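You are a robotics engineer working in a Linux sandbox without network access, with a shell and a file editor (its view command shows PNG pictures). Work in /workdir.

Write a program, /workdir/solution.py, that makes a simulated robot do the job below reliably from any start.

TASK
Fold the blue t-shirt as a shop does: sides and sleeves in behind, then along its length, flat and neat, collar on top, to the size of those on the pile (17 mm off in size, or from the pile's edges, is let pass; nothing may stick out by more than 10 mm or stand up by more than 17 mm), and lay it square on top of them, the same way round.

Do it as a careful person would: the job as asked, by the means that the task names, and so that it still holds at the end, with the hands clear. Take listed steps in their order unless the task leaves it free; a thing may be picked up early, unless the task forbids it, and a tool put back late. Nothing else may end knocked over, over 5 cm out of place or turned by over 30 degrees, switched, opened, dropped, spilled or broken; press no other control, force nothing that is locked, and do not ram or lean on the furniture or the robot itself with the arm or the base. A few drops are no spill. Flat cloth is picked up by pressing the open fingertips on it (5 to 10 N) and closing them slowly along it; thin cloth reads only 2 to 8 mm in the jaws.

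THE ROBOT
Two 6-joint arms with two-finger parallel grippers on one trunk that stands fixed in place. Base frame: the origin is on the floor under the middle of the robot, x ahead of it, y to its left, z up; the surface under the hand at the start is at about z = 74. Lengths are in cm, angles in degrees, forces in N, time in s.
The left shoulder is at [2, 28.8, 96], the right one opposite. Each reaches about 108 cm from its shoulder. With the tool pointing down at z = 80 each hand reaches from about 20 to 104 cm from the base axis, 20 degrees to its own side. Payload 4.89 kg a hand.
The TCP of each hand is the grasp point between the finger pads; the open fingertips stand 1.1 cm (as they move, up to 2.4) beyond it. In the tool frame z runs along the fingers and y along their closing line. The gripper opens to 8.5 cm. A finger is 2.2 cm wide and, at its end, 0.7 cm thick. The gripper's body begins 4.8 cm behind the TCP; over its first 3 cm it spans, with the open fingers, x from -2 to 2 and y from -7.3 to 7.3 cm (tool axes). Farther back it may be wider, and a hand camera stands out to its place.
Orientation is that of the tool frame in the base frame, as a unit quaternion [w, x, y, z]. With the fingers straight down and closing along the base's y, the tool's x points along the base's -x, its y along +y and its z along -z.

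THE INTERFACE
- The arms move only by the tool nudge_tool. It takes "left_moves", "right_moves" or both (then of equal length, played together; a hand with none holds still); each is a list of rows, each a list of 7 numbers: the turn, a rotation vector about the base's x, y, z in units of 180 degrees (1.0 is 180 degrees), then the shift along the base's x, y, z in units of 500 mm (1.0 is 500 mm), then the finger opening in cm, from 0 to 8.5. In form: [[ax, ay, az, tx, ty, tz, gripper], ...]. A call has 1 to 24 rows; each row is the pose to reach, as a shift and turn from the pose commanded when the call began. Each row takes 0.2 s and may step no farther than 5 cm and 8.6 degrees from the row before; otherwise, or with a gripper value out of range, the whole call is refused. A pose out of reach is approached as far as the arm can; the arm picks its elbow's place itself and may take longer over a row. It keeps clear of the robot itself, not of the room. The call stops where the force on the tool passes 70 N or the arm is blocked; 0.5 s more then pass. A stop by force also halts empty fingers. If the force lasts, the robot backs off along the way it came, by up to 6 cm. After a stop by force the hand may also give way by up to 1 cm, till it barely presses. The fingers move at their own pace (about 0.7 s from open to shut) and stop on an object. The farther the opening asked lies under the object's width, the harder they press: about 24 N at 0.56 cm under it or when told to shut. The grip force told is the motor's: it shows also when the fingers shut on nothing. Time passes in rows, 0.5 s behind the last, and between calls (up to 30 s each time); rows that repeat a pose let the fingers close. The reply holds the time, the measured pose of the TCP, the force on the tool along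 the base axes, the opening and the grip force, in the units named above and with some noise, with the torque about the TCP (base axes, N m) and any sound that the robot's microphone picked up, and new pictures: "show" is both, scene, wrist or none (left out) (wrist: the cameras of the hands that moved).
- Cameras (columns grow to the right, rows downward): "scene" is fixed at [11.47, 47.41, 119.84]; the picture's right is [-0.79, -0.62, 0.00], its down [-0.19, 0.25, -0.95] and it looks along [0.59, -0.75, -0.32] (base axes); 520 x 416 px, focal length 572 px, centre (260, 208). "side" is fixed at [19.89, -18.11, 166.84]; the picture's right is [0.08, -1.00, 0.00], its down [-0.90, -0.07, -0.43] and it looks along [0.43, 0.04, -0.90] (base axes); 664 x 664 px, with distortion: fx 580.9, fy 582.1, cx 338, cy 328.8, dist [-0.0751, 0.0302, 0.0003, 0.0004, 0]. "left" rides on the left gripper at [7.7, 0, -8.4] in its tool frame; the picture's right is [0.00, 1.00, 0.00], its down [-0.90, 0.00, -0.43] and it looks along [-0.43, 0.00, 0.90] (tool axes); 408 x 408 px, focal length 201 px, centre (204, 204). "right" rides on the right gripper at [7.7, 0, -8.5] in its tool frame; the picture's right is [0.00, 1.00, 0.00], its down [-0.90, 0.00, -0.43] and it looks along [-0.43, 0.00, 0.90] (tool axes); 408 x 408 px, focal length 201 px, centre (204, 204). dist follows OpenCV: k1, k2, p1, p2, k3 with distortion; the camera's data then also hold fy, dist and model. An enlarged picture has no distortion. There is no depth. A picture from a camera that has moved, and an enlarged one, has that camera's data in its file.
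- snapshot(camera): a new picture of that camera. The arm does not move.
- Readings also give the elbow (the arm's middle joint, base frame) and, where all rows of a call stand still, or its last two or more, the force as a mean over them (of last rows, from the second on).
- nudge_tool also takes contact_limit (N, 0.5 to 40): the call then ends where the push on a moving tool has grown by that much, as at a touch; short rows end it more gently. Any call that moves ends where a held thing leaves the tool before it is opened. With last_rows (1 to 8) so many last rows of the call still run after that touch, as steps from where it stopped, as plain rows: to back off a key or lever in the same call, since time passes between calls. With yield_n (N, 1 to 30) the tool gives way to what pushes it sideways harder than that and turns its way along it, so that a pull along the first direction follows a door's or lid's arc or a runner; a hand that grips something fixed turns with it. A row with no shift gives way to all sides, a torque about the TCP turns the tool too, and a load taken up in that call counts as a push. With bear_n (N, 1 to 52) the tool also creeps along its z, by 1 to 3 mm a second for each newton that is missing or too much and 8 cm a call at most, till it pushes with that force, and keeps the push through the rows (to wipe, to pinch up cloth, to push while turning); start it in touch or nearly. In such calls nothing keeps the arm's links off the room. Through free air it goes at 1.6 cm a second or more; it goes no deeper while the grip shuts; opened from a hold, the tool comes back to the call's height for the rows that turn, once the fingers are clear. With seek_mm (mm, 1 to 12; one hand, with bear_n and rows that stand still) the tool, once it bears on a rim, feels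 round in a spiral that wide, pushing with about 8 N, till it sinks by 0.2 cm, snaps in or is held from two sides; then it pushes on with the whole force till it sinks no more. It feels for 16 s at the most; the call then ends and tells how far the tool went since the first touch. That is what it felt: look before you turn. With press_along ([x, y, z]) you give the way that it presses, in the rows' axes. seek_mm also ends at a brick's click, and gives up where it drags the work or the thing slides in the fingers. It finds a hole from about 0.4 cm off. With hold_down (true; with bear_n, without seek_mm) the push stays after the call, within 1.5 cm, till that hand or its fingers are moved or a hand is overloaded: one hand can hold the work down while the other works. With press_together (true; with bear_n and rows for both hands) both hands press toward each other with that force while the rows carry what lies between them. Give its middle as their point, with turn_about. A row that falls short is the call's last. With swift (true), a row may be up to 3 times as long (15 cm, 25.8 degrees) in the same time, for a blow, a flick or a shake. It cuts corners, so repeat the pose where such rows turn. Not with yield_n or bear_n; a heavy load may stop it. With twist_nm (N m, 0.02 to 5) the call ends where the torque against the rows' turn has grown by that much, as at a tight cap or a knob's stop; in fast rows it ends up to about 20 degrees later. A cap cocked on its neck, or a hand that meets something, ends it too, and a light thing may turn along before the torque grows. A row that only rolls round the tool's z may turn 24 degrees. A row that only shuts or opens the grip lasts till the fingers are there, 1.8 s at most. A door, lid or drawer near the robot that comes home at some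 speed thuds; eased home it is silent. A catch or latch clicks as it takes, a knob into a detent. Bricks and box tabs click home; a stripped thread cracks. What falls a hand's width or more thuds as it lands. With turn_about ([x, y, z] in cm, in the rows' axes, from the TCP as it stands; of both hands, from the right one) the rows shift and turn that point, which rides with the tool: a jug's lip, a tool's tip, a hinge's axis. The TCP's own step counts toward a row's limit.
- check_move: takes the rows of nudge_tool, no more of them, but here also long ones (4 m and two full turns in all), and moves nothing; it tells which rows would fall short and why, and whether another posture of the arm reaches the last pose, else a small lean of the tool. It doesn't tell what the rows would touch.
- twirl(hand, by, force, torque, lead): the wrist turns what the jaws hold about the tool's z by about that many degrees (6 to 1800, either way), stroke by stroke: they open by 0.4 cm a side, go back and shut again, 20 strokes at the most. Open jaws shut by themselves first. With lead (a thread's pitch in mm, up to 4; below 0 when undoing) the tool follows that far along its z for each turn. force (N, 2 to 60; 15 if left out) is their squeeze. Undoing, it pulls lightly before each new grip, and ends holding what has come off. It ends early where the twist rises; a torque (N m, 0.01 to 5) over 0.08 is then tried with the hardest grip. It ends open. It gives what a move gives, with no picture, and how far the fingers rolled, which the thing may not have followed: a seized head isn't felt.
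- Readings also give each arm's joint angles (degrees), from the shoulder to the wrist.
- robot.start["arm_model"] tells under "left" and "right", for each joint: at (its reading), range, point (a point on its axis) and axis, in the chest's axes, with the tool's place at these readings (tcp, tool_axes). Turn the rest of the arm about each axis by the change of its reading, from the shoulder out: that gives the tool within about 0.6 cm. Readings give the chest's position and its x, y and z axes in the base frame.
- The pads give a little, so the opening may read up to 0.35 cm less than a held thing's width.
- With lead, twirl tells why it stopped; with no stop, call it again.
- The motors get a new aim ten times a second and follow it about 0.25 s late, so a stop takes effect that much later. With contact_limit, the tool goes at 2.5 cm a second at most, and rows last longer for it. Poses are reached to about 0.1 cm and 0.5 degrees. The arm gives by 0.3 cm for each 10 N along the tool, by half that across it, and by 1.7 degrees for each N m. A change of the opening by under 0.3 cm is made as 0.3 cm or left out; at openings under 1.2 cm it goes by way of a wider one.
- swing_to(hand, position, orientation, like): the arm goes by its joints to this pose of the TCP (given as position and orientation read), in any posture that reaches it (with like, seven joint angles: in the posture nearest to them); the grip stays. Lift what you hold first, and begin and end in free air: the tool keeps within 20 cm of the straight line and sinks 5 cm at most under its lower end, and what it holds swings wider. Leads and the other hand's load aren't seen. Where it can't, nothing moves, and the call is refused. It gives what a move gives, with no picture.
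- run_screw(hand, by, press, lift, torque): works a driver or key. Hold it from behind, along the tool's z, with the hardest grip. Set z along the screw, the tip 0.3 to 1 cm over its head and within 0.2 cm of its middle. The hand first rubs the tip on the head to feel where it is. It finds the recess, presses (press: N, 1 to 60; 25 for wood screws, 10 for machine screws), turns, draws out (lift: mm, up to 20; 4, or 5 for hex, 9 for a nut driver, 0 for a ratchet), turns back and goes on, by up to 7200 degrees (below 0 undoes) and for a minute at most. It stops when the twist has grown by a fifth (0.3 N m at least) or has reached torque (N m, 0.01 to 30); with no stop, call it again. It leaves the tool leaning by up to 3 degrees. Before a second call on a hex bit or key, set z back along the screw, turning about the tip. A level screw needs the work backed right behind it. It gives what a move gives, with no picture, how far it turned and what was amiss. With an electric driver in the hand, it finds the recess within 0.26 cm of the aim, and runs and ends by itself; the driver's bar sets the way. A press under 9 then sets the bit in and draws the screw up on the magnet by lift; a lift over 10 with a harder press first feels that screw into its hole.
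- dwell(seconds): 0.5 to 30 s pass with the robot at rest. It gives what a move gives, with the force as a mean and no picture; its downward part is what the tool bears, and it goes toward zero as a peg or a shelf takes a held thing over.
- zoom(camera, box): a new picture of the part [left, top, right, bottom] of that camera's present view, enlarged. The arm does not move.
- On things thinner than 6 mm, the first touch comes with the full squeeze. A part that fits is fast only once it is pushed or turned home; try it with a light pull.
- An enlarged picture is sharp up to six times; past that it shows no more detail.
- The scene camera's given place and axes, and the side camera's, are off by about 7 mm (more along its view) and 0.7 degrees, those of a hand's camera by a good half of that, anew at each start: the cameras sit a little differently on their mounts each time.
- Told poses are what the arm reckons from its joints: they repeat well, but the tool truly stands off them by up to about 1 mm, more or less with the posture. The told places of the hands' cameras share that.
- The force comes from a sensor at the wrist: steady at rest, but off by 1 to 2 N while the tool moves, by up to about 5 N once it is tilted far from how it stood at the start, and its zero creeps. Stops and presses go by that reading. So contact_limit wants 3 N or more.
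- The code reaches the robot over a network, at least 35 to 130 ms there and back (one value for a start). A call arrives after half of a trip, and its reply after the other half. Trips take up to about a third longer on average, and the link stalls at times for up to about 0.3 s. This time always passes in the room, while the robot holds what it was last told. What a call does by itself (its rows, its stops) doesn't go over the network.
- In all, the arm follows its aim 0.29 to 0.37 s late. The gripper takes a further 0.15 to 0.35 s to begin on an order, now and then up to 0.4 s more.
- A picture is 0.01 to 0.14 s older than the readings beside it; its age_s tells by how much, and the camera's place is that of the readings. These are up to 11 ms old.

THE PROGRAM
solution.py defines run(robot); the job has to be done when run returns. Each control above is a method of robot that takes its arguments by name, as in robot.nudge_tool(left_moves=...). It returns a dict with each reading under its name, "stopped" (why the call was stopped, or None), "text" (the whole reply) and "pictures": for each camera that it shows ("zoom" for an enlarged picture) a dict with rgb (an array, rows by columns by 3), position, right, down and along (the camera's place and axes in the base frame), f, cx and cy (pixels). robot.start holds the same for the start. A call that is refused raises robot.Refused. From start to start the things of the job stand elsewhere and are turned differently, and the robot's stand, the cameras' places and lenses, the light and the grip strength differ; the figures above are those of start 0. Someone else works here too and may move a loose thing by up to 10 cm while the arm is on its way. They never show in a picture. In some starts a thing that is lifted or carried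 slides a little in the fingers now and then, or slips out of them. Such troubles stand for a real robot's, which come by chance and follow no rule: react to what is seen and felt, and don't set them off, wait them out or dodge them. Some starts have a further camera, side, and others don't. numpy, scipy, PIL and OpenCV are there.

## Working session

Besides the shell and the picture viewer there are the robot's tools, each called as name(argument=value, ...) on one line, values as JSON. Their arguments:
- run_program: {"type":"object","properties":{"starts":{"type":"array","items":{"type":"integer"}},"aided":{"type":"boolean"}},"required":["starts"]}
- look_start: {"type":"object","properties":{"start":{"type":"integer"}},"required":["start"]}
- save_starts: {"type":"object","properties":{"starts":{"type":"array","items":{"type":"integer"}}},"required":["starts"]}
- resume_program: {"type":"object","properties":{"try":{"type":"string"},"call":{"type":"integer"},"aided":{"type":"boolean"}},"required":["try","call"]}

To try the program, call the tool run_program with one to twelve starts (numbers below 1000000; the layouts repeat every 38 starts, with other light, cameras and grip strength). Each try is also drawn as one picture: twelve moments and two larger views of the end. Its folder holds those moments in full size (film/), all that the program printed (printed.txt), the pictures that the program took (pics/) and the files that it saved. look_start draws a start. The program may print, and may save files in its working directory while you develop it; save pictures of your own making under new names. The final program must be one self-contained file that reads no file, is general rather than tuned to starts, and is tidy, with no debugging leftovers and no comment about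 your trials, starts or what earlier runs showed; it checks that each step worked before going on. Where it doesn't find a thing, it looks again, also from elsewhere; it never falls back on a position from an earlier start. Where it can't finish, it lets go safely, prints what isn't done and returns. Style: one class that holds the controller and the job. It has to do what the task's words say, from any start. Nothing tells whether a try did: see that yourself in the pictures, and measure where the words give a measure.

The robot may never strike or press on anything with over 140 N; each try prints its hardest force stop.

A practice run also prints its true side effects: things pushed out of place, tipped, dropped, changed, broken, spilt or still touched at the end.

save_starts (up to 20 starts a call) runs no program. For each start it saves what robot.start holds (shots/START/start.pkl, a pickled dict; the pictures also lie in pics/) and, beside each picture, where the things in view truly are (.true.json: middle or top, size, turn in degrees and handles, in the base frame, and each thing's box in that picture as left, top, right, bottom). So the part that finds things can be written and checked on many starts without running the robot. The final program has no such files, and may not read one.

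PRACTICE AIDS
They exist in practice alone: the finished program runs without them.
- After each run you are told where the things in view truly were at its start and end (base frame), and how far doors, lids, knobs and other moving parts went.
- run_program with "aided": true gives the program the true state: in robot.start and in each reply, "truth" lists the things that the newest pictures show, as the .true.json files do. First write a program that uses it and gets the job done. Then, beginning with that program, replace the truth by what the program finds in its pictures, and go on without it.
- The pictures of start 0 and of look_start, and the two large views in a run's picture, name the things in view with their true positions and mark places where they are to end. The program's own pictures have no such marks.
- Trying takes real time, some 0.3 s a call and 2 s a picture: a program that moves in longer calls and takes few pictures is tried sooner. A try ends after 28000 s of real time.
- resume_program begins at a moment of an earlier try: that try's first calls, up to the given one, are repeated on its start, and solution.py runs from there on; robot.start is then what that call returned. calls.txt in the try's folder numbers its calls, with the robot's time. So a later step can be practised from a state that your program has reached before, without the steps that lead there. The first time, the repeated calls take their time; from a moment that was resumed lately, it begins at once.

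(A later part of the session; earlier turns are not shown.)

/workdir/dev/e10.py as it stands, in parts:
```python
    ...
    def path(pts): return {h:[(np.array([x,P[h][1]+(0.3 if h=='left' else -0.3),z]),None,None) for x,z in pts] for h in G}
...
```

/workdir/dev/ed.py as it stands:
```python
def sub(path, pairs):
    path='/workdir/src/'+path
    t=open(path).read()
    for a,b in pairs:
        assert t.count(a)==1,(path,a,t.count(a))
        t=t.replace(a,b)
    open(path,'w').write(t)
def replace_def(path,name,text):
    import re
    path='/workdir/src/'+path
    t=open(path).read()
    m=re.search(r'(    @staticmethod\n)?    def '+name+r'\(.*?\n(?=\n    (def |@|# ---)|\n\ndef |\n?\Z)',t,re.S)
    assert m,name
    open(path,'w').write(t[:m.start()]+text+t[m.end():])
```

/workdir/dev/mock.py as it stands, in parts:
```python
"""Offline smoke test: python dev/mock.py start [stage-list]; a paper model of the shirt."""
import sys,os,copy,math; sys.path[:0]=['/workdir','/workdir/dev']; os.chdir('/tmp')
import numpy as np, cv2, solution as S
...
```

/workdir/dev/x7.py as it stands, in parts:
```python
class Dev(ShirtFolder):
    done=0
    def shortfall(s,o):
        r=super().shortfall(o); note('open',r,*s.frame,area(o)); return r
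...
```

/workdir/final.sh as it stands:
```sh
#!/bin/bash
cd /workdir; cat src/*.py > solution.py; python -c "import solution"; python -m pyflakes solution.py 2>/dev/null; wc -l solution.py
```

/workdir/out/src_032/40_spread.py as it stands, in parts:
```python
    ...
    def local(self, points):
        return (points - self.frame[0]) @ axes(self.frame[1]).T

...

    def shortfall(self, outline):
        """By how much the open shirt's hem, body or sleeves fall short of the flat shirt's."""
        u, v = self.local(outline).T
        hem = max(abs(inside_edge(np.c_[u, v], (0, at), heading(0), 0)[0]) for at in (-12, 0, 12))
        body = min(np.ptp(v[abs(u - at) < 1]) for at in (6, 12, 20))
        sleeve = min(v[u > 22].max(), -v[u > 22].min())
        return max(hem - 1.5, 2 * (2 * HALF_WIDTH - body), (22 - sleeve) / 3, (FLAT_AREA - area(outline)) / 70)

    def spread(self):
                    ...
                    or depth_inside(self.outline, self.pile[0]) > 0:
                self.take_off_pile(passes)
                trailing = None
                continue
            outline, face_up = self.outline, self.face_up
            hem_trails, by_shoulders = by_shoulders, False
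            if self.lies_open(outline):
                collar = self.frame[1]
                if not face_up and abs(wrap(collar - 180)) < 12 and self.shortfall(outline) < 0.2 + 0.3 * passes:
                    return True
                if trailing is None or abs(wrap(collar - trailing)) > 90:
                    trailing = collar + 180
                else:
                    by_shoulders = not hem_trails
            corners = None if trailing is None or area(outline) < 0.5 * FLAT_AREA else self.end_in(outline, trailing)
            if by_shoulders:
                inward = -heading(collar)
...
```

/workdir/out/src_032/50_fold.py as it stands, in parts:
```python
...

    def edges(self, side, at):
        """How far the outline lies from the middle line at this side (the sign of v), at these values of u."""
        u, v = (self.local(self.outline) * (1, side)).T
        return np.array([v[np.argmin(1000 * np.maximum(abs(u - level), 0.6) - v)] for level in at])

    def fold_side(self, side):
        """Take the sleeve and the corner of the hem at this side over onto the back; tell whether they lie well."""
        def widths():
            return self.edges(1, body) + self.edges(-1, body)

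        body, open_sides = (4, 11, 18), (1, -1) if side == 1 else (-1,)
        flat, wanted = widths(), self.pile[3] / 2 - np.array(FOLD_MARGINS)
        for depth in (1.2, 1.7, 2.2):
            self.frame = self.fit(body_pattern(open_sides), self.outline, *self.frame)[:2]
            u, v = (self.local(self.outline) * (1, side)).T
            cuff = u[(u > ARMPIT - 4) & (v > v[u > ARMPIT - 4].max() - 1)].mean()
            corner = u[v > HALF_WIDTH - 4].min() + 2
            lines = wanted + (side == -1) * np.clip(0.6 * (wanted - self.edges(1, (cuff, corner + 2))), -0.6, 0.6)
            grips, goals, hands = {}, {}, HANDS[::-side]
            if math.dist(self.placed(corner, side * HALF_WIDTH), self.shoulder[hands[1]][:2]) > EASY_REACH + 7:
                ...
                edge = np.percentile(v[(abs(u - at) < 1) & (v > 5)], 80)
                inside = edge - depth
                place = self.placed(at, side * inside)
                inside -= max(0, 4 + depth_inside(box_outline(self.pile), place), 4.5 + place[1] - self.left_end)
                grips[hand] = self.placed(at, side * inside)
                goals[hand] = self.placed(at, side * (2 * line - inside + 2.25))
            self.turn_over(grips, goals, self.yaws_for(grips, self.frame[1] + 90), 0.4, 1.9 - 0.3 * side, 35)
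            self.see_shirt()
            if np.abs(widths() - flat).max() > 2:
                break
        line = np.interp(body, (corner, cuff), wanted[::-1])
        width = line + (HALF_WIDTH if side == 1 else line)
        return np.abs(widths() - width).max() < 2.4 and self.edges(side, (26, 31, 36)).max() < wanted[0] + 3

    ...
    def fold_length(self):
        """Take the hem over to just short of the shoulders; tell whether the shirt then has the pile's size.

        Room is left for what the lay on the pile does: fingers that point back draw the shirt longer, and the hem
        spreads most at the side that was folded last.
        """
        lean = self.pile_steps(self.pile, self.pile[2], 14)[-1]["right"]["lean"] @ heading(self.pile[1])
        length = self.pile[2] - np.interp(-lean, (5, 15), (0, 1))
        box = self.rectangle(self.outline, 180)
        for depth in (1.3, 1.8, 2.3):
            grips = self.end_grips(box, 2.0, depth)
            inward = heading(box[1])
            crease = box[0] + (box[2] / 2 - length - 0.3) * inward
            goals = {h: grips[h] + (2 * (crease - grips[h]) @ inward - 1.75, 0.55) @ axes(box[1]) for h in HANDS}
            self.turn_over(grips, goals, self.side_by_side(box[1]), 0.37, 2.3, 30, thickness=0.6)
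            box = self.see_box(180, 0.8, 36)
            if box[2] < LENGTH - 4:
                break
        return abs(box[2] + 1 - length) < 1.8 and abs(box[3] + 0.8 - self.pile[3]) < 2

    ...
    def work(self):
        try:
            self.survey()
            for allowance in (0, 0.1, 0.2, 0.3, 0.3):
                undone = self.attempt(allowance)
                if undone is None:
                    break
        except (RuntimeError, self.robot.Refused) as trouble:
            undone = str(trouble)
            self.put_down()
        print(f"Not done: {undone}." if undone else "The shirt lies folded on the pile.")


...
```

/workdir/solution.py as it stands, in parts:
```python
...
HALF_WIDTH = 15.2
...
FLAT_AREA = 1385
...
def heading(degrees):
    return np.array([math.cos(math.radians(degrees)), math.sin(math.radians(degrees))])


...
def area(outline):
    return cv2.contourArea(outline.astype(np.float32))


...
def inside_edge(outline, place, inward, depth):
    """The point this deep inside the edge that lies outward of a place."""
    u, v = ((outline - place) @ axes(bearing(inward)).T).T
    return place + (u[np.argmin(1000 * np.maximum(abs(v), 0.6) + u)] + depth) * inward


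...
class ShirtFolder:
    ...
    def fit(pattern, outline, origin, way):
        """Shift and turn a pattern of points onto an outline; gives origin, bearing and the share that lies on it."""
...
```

View /workdir/out/a.png

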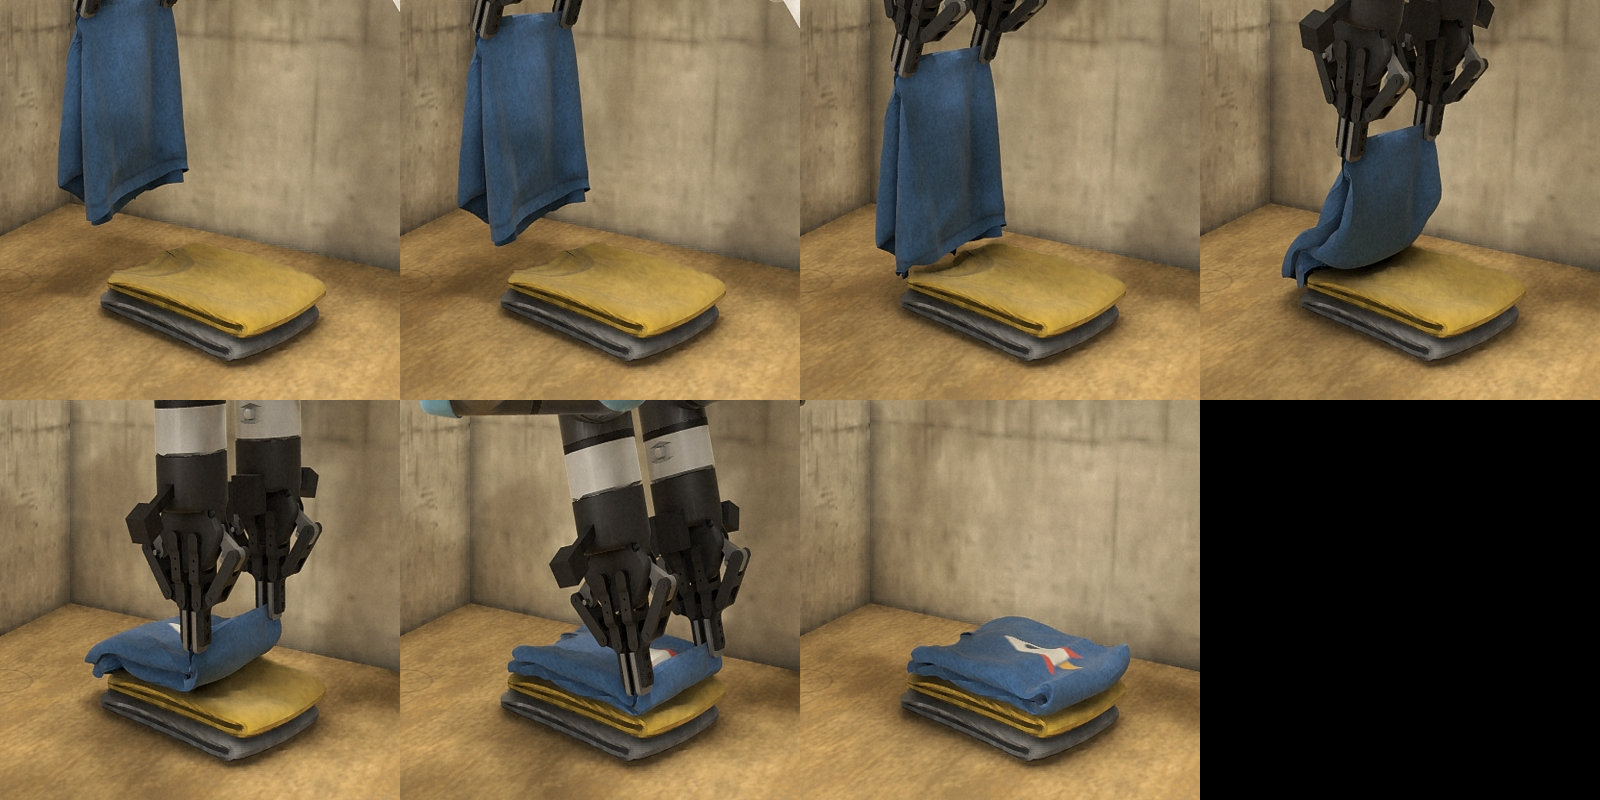

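```bash
cd /workdir && cat > /tmp/e.py <<'EOF'
import sys; sys.path.insert(0,'/workdir/dev')
from ed import *
sub('50_fold.py',[
('np.interp(-lean, (5, 15), (0, 1))','np.interp(-lean, (5, 15), (0, 0.55))'),
('(box[2] / 2 - length - 0.3) * inward','(box[2] / 2 - length - 0.45) * inward'),
('@ inward - 1.75, 0.55) @','@ inward - 1.75, 0.3) @'),
('return abs(box[2] + 1 - length) < 1.8 and abs(box[3] + 0.8 - self.pile[3]) < 2','return abs(box[2] + 0.8 - length) < 1.7 and abs(box[3] + 1.4 - self.pile[3]) < 1.7'),
('for allowance in (0, 0.1, 0.2, 0.3, 0.3):','for allowance in (0, 0.1, 0.2, 0.2, 0.3, 0.3, 0.3, 0.3):'),
('''        except (RuntimeError, self.robot.Refused) as trouble:
            undone = str(trouble)
''','''        except (RuntimeError, ValueError, IndexError, self.robot.Refused) as trouble:
            undone = f"the shirt is not folded on the pile ({trouble})"
'''),
('''    def edges(self, side, at):
        """How far the outline lies from the middle line at this side (the sign of v), at these values of u."""
        u, v = (self.local(self.outline) * (1, side)).T
        return np.array([v[np.argmin(1000 * np.maximum(abs(u - level), 0.6) - v)] for level in at])

''',''),
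('''        def widths():
            return self.edges(1, body) + self.edges(-1, body)

''',''),
('flat, wanted = widths(),','flat, wanted = self.widths(body),'),
('np.abs(widths() - flat)','np.abs(self.widths(body) - flat)'),
('''        return np.abs(widths() - width).max() < 2.4 and self.edges(side, (26, 31, 36)).max() < wanted[0] + 3''',
 '''        return np.abs(self.widths(body) - width).max() < 2.4 and self.edges(side, (26, 31, 36)).max() < wanted[0] + 3'''),
])
replace_def('40_spread.py','shortfall','''    def edges(self, side, at):
        """How far the outline lies from the middle line at this side (the sign of v), at these values of u."""
        u, v = (self.local(self.outline) * (1, side)).T
        return np.array([v[np.argmin(1000 * np.maximum(abs(u - level), 0.6) - v)] for level in at])

    def widths(self, at):
        return self.edges(1, at) + self.edges(-1, at)

    def shortfall(self):
        """By how much the open shirt's hem, body or sleeves fall short of the flat shirt's."""
        hem = max(abs(inside_edge(self.local(self.outline), (0, at), heading(0), 0)[0]) for at in (-12, 0, 12))
        body = self.widths((6, 12, 20)).min()
        sleeve = min(self.edges(side, range(23, 44)).max() for side in (1, -1))
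        return max(hem - 1.5, 2 * (2 * HALF_WIDTH - body), (22 - sleeve) / 3, (FLAT_AREA - area(self.outline)) / 70)
''')
sub('40_spread.py',[('self.shortfall(outline)','self.shortfall()')])
EOF
python /tmp/e.py; sed -i 's/def shortfall(s,o):/def shortfall(s):/; s/r=super().shortfall(o); note(.open.,r,\*s.frame,area(o))/r=super().shortfall(); note("open",r,*s.frame,area(s.outline))/' dev/x7.py
cat > /tmp/c.py <<'EOF'
import sys,glob,pickle,numpy as np,os; os.chdir('/tmp')
def load(d):
    S={}; exec(''.join(open(f).read() for f in sorted(glob.glob(d+'/*.py'))),S); f=S['ShirtFolder'].__new__(S['ShirtFolder']); f.table=74.; return S,f
(A,f),(B,g)=load('/workdir/src'),load('/workdir/out/src_032'); D=[]
for r in pickle.load(open('/tmp/fits.pkl','rb')):
    if abs(A['wrap'](r[7]-180))>12: continue
    f.outline=r[5]; f.frame=g.frame=f.fit(A['body_pattern'](),r[5],r[8],r[7])[:2]
    try: b=g.shortfall(r[5])
    except Exception as e: b=np.nan; print('old raises',r[0])
    D.append((f.shortfall(),b))
D=np.array(D); print(len(D),np.round(np.nanpercentile(D[:,0]-D[:,1],[0,5,50,95,100]),2),[(int((D[:,0]<t).sum()),int((D[:,1]<t).sum())) for t in(0.8,1.1,1.4,2)])
EOF
python /tmp/c.py; ./mk.sh x7; python dev/mock.py 21 6 2 | tail; ./final.sh;  awk 'length>120' solution.py
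```

```text
205 [0.   0.   0.   0.09 5.95] [(81, 82), (132, 132), (148, 148), (167, 167)]
The shirt lies folded on the pile.
21 time 230 left 7
The shirt lies folded on the pile.
6 time 171 left 7
The shirt lies folded on the pile.
2 time 328 left 0
1126 solution.py
```

```bash
cd /workdir && wc -l solution.py && ./final.sh && wc -l solution.py && python -c "import ast;ast.parse(open('solution.py').read())" && ls
```

```text
1126 solution.py
1126 solution.py
1126 solution.py
__pycache__
dev
final.sh
lg.sh
mk.sh
out
pics
runs
sh.sh
shots
sm.sh
solution.py
src
start0
v9.sh
```

```bash
cd /workdir && sed -n 1,420p solution.py
```

```text
"""Spread the blue t-shirt, fold it as a shop does and lay it on the pile.

Lengths are in cm and angles in degrees, in the base frame.  A hand's state is
the place of its shut fingertips, its yaw, its lean and its opening.
"""
import itertools
import math

import cv2
import numpy as np
from scipy.optimize import least_squares
from scipy.spatial import cKDTree, distance
from scipy.spatial.transform import Rotation

HANDS = ("left", "right")
OUTWARD = {"left": 1, "right": -1}
FINGERS_DOWN = Rotation.from_quat([0, 1, 0, 0])

# The arm.
FINGERTIP = 2.45        # shut fingertips beyond the TCP
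HAND_LENGTH = 24.2      # wrist centre to TCP
WRIST_LINK = 10.0       # end of the forearm to the wrist centre
WRIST_OFFSET = 13.4     # wrist centre beside the plane of the arm
UPPER_ARM = 42.5
FOREARM = 39.2
ARM_LENGTH = 80.9       # shoulder to the end of the forearm, elbow all but straight
ARM_FOLDED = 20.0       # the same with the arm drawn in as far as it can be
EASY_REACH = 98.0       # how far over the bench the fingers reach with a slight lean
ARMS_APART = 3.2        # least gap between the arms
ROOM = 39.0             # from this far ahead of the shoulders on, both wrists have room beside each other
MOST_LEAN = 68.0
ROW_TURN = 8.0
OPEN = 8.5
CLOTH_IN_JAWS = (0.1, 1.6)      # shut jaws that read between these hold cloth

# The flat shirt, in its own frame: u from the hem toward the collar, v from the middle line.
LENGTH = 43.5
HALF_WIDTH = 15.2
ARMPIT = 25.7
SHOULDER_LINE = [(39, 12), (40.5, 9.5), (43.5, 4.5), (42.7, 0)]
FLAT_AREA = 1385
SHOULDER_GRIP = 13.5    # v of the places by which it is hung

# The side folds lie this far inside the pile's edges: at the sleeve, and at the hem, which spreads when it is hung.
FOLD_MARGINS = (0.65, 1.8)

PILE_EDGE = 0.9         # the pile's outline lies this far under its top
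PILE_RIM = (1.0, 0.7)   # the pile's shaded rim, which its outline leaves out


def heading(degrees):
    return np.array([math.cos(math.radians(degrees)), math.sin(math.radians(degrees))])


def bearing(vector):
    return math.degrees(math.atan2(vector[1], vector[0]))


def wrap(degrees):
    return (degrees + 180) % 360 - 180


def unit(vector):
    return np.asarray(vector, float) / np.linalg.norm(vector)


def axes(degrees):
    """Rows: the direction with this bearing and the direction to its left."""
    return np.array([heading(degrees), heading(degrees + 90)])


def along_line(corners, spacing):
    """Evenly spaced points on the line through these corners."""
    corners = np.asarray(corners, float)
    run = np.r_[0, np.cumsum(np.linalg.norm(np.diff(corners, axis=0), axis=1))]
    at = np.linspace(0, run[-1], int(run[-1] / spacing) + 2)
    return np.column_stack([np.interp(at, run, column) for column in corners.T])


def closed(outline, spacing=0.2):
    """Evenly spaced points all round an outline."""
    return along_line(np.r_[outline, outline[:1]], spacing)


def both(**change):
    """A step that makes the same change to both hands."""
    return {hand: change for hand in HANDS}


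def pointing(lean):
    """The direction of fingers that lean from straight down toward this vector, by its length."""
    angle = math.radians(np.linalg.norm(lean))
    return np.r_[math.sin(angle) * heading(bearing(lean)), -math.cos(angle)]


def orientation(yaw, lean):
    """Fingers down, turned by yaw, then pointed toward the lean vector by its length."""
    tilt = Rotation.from_rotvec([lean[1], -lean[0], 0], degrees=True)
    return tilt * Rotation.from_euler("z", yaw, degrees=True) * FINGERS_DOWN


def to_plane(picture, pixels, z):
    """Where the rays through these pixels meet the level z."""
    pixels = np.asarray(pixels, float) + 0.5
    rays = (np.outer(pixels[:, 0] - picture["cx"], picture["right"])
            + np.outer(pixels[:, 1] - picture["cy"], picture["down"])
            + picture["f"] * np.asarray(picture["along"]))
    eye = np.asarray(picture["position"], float)
    return eye[:2] + rays[:, :2] * ((z - eye[2]) / np.minimum(rays[:, 2:], -1.0))


def to_pixels(picture, points):
    """Where these points in space lie in the picture."""
    rays = np.asarray(points, float) - picture["position"]
    depth = np.maximum(rays @ picture["along"], 1e-3)
    return np.stack([picture["cx"] + picture["f"] * (rays @ picture["right"]) / depth,
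                     picture["cy"] + picture["f"] * (rays @ picture["down"]) / depth], -1) - 0.5


def area(outline):
    return cv2.contourArea(outline.astype(np.float32))


def centroid(outline):
    moments = cv2.moments(outline.astype(np.float32))
    return np.array([moments["m10"], moments["m01"]]) / moments["m00"]


def depth_inside(outline, point):
    return cv2.pointPolygonTest(outline.astype(np.float32), (float(point[0]), float(point[1])), True)


def inside_edge(outline, place, inward, depth):
    """The point this deep inside the edge that lies outward of a place."""
    u, v = ((outline - place) @ axes(bearing(inward)).T).T
    return place + (u[np.argmin(1000 * np.maximum(abs(v), 0.6) + u)] + depth) * inward


def box_outline(box):
    """The outline of a box, which is given as its middle, its bearing, its length and its width."""
    middle, way, *size = box
    return closed(middle + np.array([(1, 1), (-1, 1), (-1, -1), (1, -1)]) * size / 2 @ axes(way), 1)


def body_pattern(sides=(1, -1)):
    """Points on the flat shirt's neck, and on its shoulder and seam at these sides."""
    top = along_line(SHOULDER_LINE, 0.8)
    half = np.r_[along_line([(6, HALF_WIDTH), (20, HALF_WIDTH)], 1), top]
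    return np.concatenate([(half if side in sides else top[top[:, 1] < 7]) * (1, side) for side in (1, -1)])


class ShirtFolder:
    def __init__(self, robot):
        self.robot = robot
        self.reading = robot.start
        self.table = 74.0
        chest = np.array(robot.start["chest position"])
        self.shoulder = {h: chest + robot.start["arm_model"][h]["point"][0] for h in HANDS}
        self.state = {h: self.measured(h, robot.start[h + "_grip_width"]) for h in HANDS}
        self.lookouts = np.array([(33.0, -62.0), (80.0, 25.0)])     # where the right hand may go to look
        self.shirt = np.array([58.0, -5.0])                         # where the shirt is thought to be
        self.frame = None                                           # the flat shirt's origin and bearing
        self.front = self.back = self.left_end = None               # the free part of the bench
        self.right_wall = -math.inf
        self.pile = self.pile_top = None                            # its box and the level of its top
        self.outline = self.face_up = None                          # the shirt as it was last seen
        self.aim = np.zeros(2)                                      # correction to the place of a lay on the pile
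        self.camera_error = np.zeros(3)                             # of the right hand's camera, in tool axes

    # ------------------------------------------------------------------ arms

    def tool(self, hand):
        """The measured place and orientation of the TCP."""
        w, x, y, z = self.reading[hand + "_orientation"]
        return np.array(self.reading[hand + "_position"], float), Rotation.from_quat([x, y, z, w])

    def measured(self, hand, opening):
        """The hand's state as read: x, y, z, yaw, lean x, lean y, opening."""
        place, turn = self.tool(hand)
        fingers = turn.apply([0, 0, 1])
        lean = math.degrees(math.acos(min(1.0, -fingers[2]))) * heading(bearing(fingers))
        yaw = (orientation(0, lean).inv() * turn).as_rotvec(degrees=True)[2]
        arm = bearing(place - self.shoulder[hand])
        return np.r_[place + FINGERTIP * fingers, arm + wrap(-yaw - arm), lean, min(opening, OPEN)]

    def wrist(self, hand, state):
        """Seen from the shoulder: the forearm's end, the wrist's first joint and its centre."""
        fingers = pointing(state[4:6])
        centre = state[:3] - (FINGERTIP + HAND_LENGTH) * fingers - self.shoulder[hand]
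        aside = math.asin(min(1.0, WRIST_OFFSET / np.linalg.norm(centre[:2])))
        normal = np.r_[heading(bearing(centre) + OUTWARD[hand] * math.degrees(aside) + 90), 0]
        joint = centre - WRIST_LINK * unit(np.cross(fingers, normal))
        return joint + OUTWARD[hand] * WRIST_OFFSET * normal, joint, centre

    def reach(self, hand, state):
        return np.linalg.norm(self.wrist(hand, state)[0])

    def limb(self, hand, state):
        """Balls that fill the arm, the hand and its camera: their centres and their radii."""
        end, joint, centre = self.wrist(hand, state)
        inward, link, fingers = unit(joint - end), unit(centre - joint), pointing(state[4:6])
        reach = min(np.linalg.norm(end), ARM_LENGTH)
        along = (reach ** 2 + UPPER_ARM ** 2 - FOREARM ** 2) / (2 * reach)
        upward = unit((0, 0, 1) - unit(end) * unit(end)[2])
        elbow = along * unit(end) + math.sqrt(max(0, UPPER_ARM ** 2 - along ** 2)) * upward
        knuckle = 3.5 + 0.2 * state[6]
        marks = orientation(state[3], state[4:6]).apply(
            [(0, knuckle, -8.5), (0, -knuckle, -8.5), (4, 0, -13), (8, 0, -11)]) + state[:3] - self.shoulder[hand]
        begins, ends, radii = zip(
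            (16.3 * inward, elbow + 13.8 * inward, 5),
            (elbow + 14.7 * inward, elbow + 2.7 * inward, 5.5),
            (elbow + 0.7 * inward, end + 0.7 * inward, 3.8),
            (end - 1.3 * inward, joint - 0.7 * inward, 4),
            (joint - 2 * link, centre, 4),
            (centre - 2 * fingers, centre + 15 * fingers, 4),
            (marks[0], marks[1], 2.2),
            (marks[2], marks[3], 2.5))
        return self.shoulder[hand] + np.linspace(begins, ends, 20).reshape(-1, 3), np.tile(radii, 20)

    def gap(self, states):
        (left, left_radii), (right, right_radii) = (self.limb(h, states[h]) for h in HANDS)
        return (distance.cdist(left, right) - left_radii[:, None] - right_radii).min()

    def most_lean(self, state):
        """How far the hand may lean at this height, so that the wrist stays clear of the bench."""
        return min(MOST_LEAN, 42 + 5 * (state[2] - self.table))

    def outstretched(self, hand, state):
        """The lean with which the hand reaches farthest."""
        return self.most_lean(state) * unit((state[:3] - self.shoulder[hand])[:2])

    def within_reach(self, hand, state):
        """The state, with the fingers pointed outward as much more as the arm needs."""
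        for share in np.linspace(0, 1, 69):
            tried = self.changed(state, lean=(1 - share) * state[4:6] + share * self.outstretched(hand, state))
            if self.reach(hand, tried) < ARM_LENGTH:
                break
        return tried

    def strains(self, states):
        """By how much the arms overreach, or come too near the trunk, the bench, each other or the wall."""
        reaches = np.array([self.reach(h, states[h]) for h in HANDS])
        leans = np.array([np.linalg.norm(states[h][4:6]) - self.most_lean(states[h]) for h in HANDS])
        balls, radii = self.limb("right", states["right"])
        return np.maximum(0, np.r_[reaches - ARM_LENGTH, ARM_FOLDED - reaches, leans / 3,
                                   ARMS_APART - self.gap(states), self.right_wall + 2.5 - (balls[:, 1] - radii).min()])

    def eased(self, route):
        """The route, with the hands leaning as little otherwise as will take the strains out of it."""
        eased, relief = [], np.zeros(4)
        for states in route:
            def leaning(more):
                return {h: self.changed(states[h], lean=states[h][4:6] + lean)
                        for h, lean in zip(HANDS, more.reshape(2, 2))}

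            def misfit(more):
                return np.r_[more, more - relief, 100 * self.strains(leaning(more))]

            if self.strains(states).any() or np.abs(relief).max() > 0.5:
                relief = least_squares(misfit, relief, x_scale=10, ftol=1e-3, max_nfev=25).x
            eased.append(leaning(relief))
        return eased

    def yaws_for(self, places, closing, turn=0):
        """Yaws that close the fingers along this bearing, with room for the cameras and for the wrists to turn."""
        arms = np.array([bearing(places[h] - self.shoulder[h][:2]) + 12 * OUTWARD[h] for h in HANDS])

        def cost(twists):
            states = {h: np.r_[places[h], self.table, arm + twist - turn / 2, 0, 0, 0]
                      for h, arm, twist in zip(HANDS, arms, twists)}
            cameras = (self.limb(h, states[h])[0][-1] for h in HANDS)
            return (np.abs(twists).sum() + 30 * np.maximum(0, np.abs(twists) + abs(turn) / 2 - 155).sum()
                    + 20 * max(0, 18 - math.dist(*cameras)))

        choices = (wrap(closing + np.array([-90, 90]) + turn / 2 - arm) for arm in arms)
        return dict(zip(HANDS, arms + min(itertools.product(*choices), key=cost) - turn / 2))

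    # ------------------------------------------------------------ controller

    @staticmethod
    def changed(state, xy=None, z=None, by=None, yaw=None, lean=None, opening=None):
        state = state.copy()
        for part, value in ((slice(0, 2), xy), (2, z), (3, yaw), (slice(4, 6), lean), (6, opening)):
            if value is not None:
                state[part] = value
        if by is not None:
            state[:len(by)] += by
        return state

    def route(self, steps, pace=4.5):
        """Both hands' states along these steps, each of which holds changes to one hand or both."""
        states, route = self.state, []
        for step in steps:
            goals = {h: self.changed(states[h], **step.get(h, {})) for h in HANDS}
            ways = {h: goals[h] - states[h] for h in HANDS}
            count = math.ceil(max(max(np.linalg.norm(way[:3]) / pace, np.linalg.norm(way[3:6]) / ROW_TURN, 1)
                                  for way in ways.values()))
            route += [{h: goals[h] - rest / count * ways[h] for h in HANDS} for rest in reversed(range(count))]
            states = goals
        return route

    def rows(self, route):
        """The poses and openings for both hands along a route, in steps that the robot accepts."""
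        rows, last = [], {h: self.tool(h) for h in HANDS}
        for states in route:
            shifts, turns = {}, {}
            for hand in HANDS:
                state = self.within_reach(hand, states[hand])
                shifts[hand] = state[:3] - FINGERTIP * pointing(state[4:6]) - last[hand][0]
                turns[hand] = (orientation(state[3], state[4:6]) * last[hand][1].inv()).as_rotvec(degrees=True)
            parts = math.ceil(max(max(np.linalg.norm(shifts[h]) / 4.9, np.linalg.norm(turns[h]) / 8.5, 1)
                                  for h in HANDS))
            for part in np.arange(1, parts + 1) / parts:
                rows.append({h: (last[h][0] + part * shifts[h],
                                 Rotation.from_rotvec(part * turns[h], degrees=True) * last[h][1], states[h][6])
                             for h in HANDS})
            last = rows[-1]
        return rows

    def send(self, rows, **options):
        for hand in rows[0]:
            place, turn = self.tool(hand)
            options[hand + "_moves"] = [
                [*((q * turn.inv()).as_rotvec() / np.pi).tolist(), *((p - place) / 50).tolist(), float(opening)]
                for p, q, opening in (row[hand] for row in rows)]
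        self.reading = self.robot.nudge_tool(**options)

    def follow(self, route, **options):
        """Take the hands along a route; tell whether they arrived."""
        moving = [h for h in HANDS if any(np.any(states[h] != self.state[h]) for states in route)] or HANDS
        rows = [{h: row[h] for h in moving} for row in self.rows(route)]
        calls = math.ceil(len(rows) / 24)
        for call in range(calls):
            part = rows[call * len(rows) // calls:(call + 1) * len(rows) // calls]
            self.send(part, **options)
            if self.reading["stopped"] or any(np.linalg.norm(self.tool(h)[0] - part[-1][h][0]) > 1.5 for h in moving):
                self.state = self.state | {h: self.measured(h, part[-1][h][2]) for h in moving}
                return False
        self.state = route[-1]
        return True

    def move(self, steps, pace=4.5, **options):
        return self.follow(self.route(steps, pace), **options)

    def glide(self, steps, pace=4.5, **options):
        """A move in which the hands lean as they must to keep the arms within reach and clear."""
        return self.follow(self.eased(self.route(steps, pace)), **options)

    def park(self, hand, beside):
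        """The change that takes a hand out of the way of the other and of its view."""
        aside = OUTWARD[hand] * max(OUTWARD[hand] * beside[1] + 29, 5)
        return dict(xy=(min(beside[0], 50), aside), z=self.table + 32, yaw=0, lean=0)

    def travel(self, goal):
        """Take the empty hands through free air to this step, one after the other where they would meet."""
        for _ in range(3):
            up = {h: dict(z=max(self.state[h][2], self.table + 11)) for h in HANDS}
            orders = [[goal]] + [[{h: goal[h]}, goal] for h in HANDS]
            orders += [[{h: self.park(h, self.shirt)}, {other: goal[other]}, goal] for h, other in (HANDS, HANDS[::-1])]
            best, chosen = -math.inf, None
            for order in orders:
                route = self.route([up, *order])
                gaps = [self.gap({h: self.within_reach(h, states[h]) for h in HANDS}) for states in route]
                if min(gaps) > best:
                    best, chosen = min(gaps), route
                if best > min(ARMS_APART + 3, gaps[0], gaps[-1]) - 0.3:
                    break
            if self.follow(self.eased(chosen)):
                return True
            for hand in HANDS:
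                self.make_room(hand)
        return False

    def make_room(self, hand):
        """Move a hand a little, the way that frees the arms best."""
        def freedom(by):
            states = self.state | {hand: self.changed(self.state[hand], by=by)}
            return min(self.gap(states), 12) - 2 * self.strains(states).sum() + 0.2 * by[2]

        ways = [5 * unit(way) for way in itertools.product((-1, 0, 1), (-1, 0, 1), (0, 1)) if any(way)]
        self.move([{hand: dict(by=max(ways, key=freedom))}])

    def holds(self, hand):
        return self.state[hand][6] == 0 and CLOTH_IN_JAWS[0] < self.reading[hand + "_grip_width"] < CLOTH_IN_JAWS[1]

    def square_pose(self, hand, state):
        """The nearest yaw and lean with which the arm reaches this state, both fingertips equally low, or None."""
        outward = state[:2] - self.shoulder[hand][:2]
        for turn, angle in sorted(itertools.product(range(-45, 46, 15), range(0, 37, 2)), key=np.linalg.norm):
            way = heading(state[3] + turn)
            pose = dict(yaw=state[3] + turn, lean=angle * way * np.sign(way @ outward))
            if self.reach(hand, self.changed(state, **pose)) < ARM_LENGTH:
                return pose
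        return None

    def pinch(self, places, yaws, opening=3.5, thickness=0.4):
        """Press the open fingertips on the cloth and shut them; tell whether the hands hold it."""
        above, down = {h: self.park(h, self.shirt) for h in HANDS}, {}
        for hand, place in places.items():
            pose = self.square_pose(hand, np.r_[place, self.table + thickness, yaws[hand], 0, 0, 0])
            if pose is None:
                return False
            down[hand] = dict(pose, z=self.table + thickness + 0.02 * np.linalg.norm(pose["lean"]))
            above[hand] = dict(pose, xy=place, z=down[hand]["z"] + 9, opening=opening)
        if self.travel(above) and self.glide([down]):
            self.send([{h: (*self.tool(h), gap) for h in places} for gap in (opening, opening, 0, 0, 0)], bear_n=7)
            self.state = self.state | {h: self.changed(self.state[h], z=self.measured(h, 0)[2], opening=0)
                                       for h in places}
        if all(self.holds(h) for h in places):
            return True
        self.let_go()
        return False

    def carry(self, steps, pace=4.5, **options):
        """Take both hands through these steps; tell whether they arrived and still hold the cloth."""
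        return self.glide(steps, pace, **options) and all(self.holds(h) for h in HANDS)

    def let_go(self, onward=(0, 0), opening=2.0, rise=2.0):
        """Open the fingers a little and draw them off the cloth, onward and up."""
        self.move([{h: dict(opening=min(OPEN, max(opening, self.reading[h + "_grip_width"] + 1))) for h in HANDS}])
```

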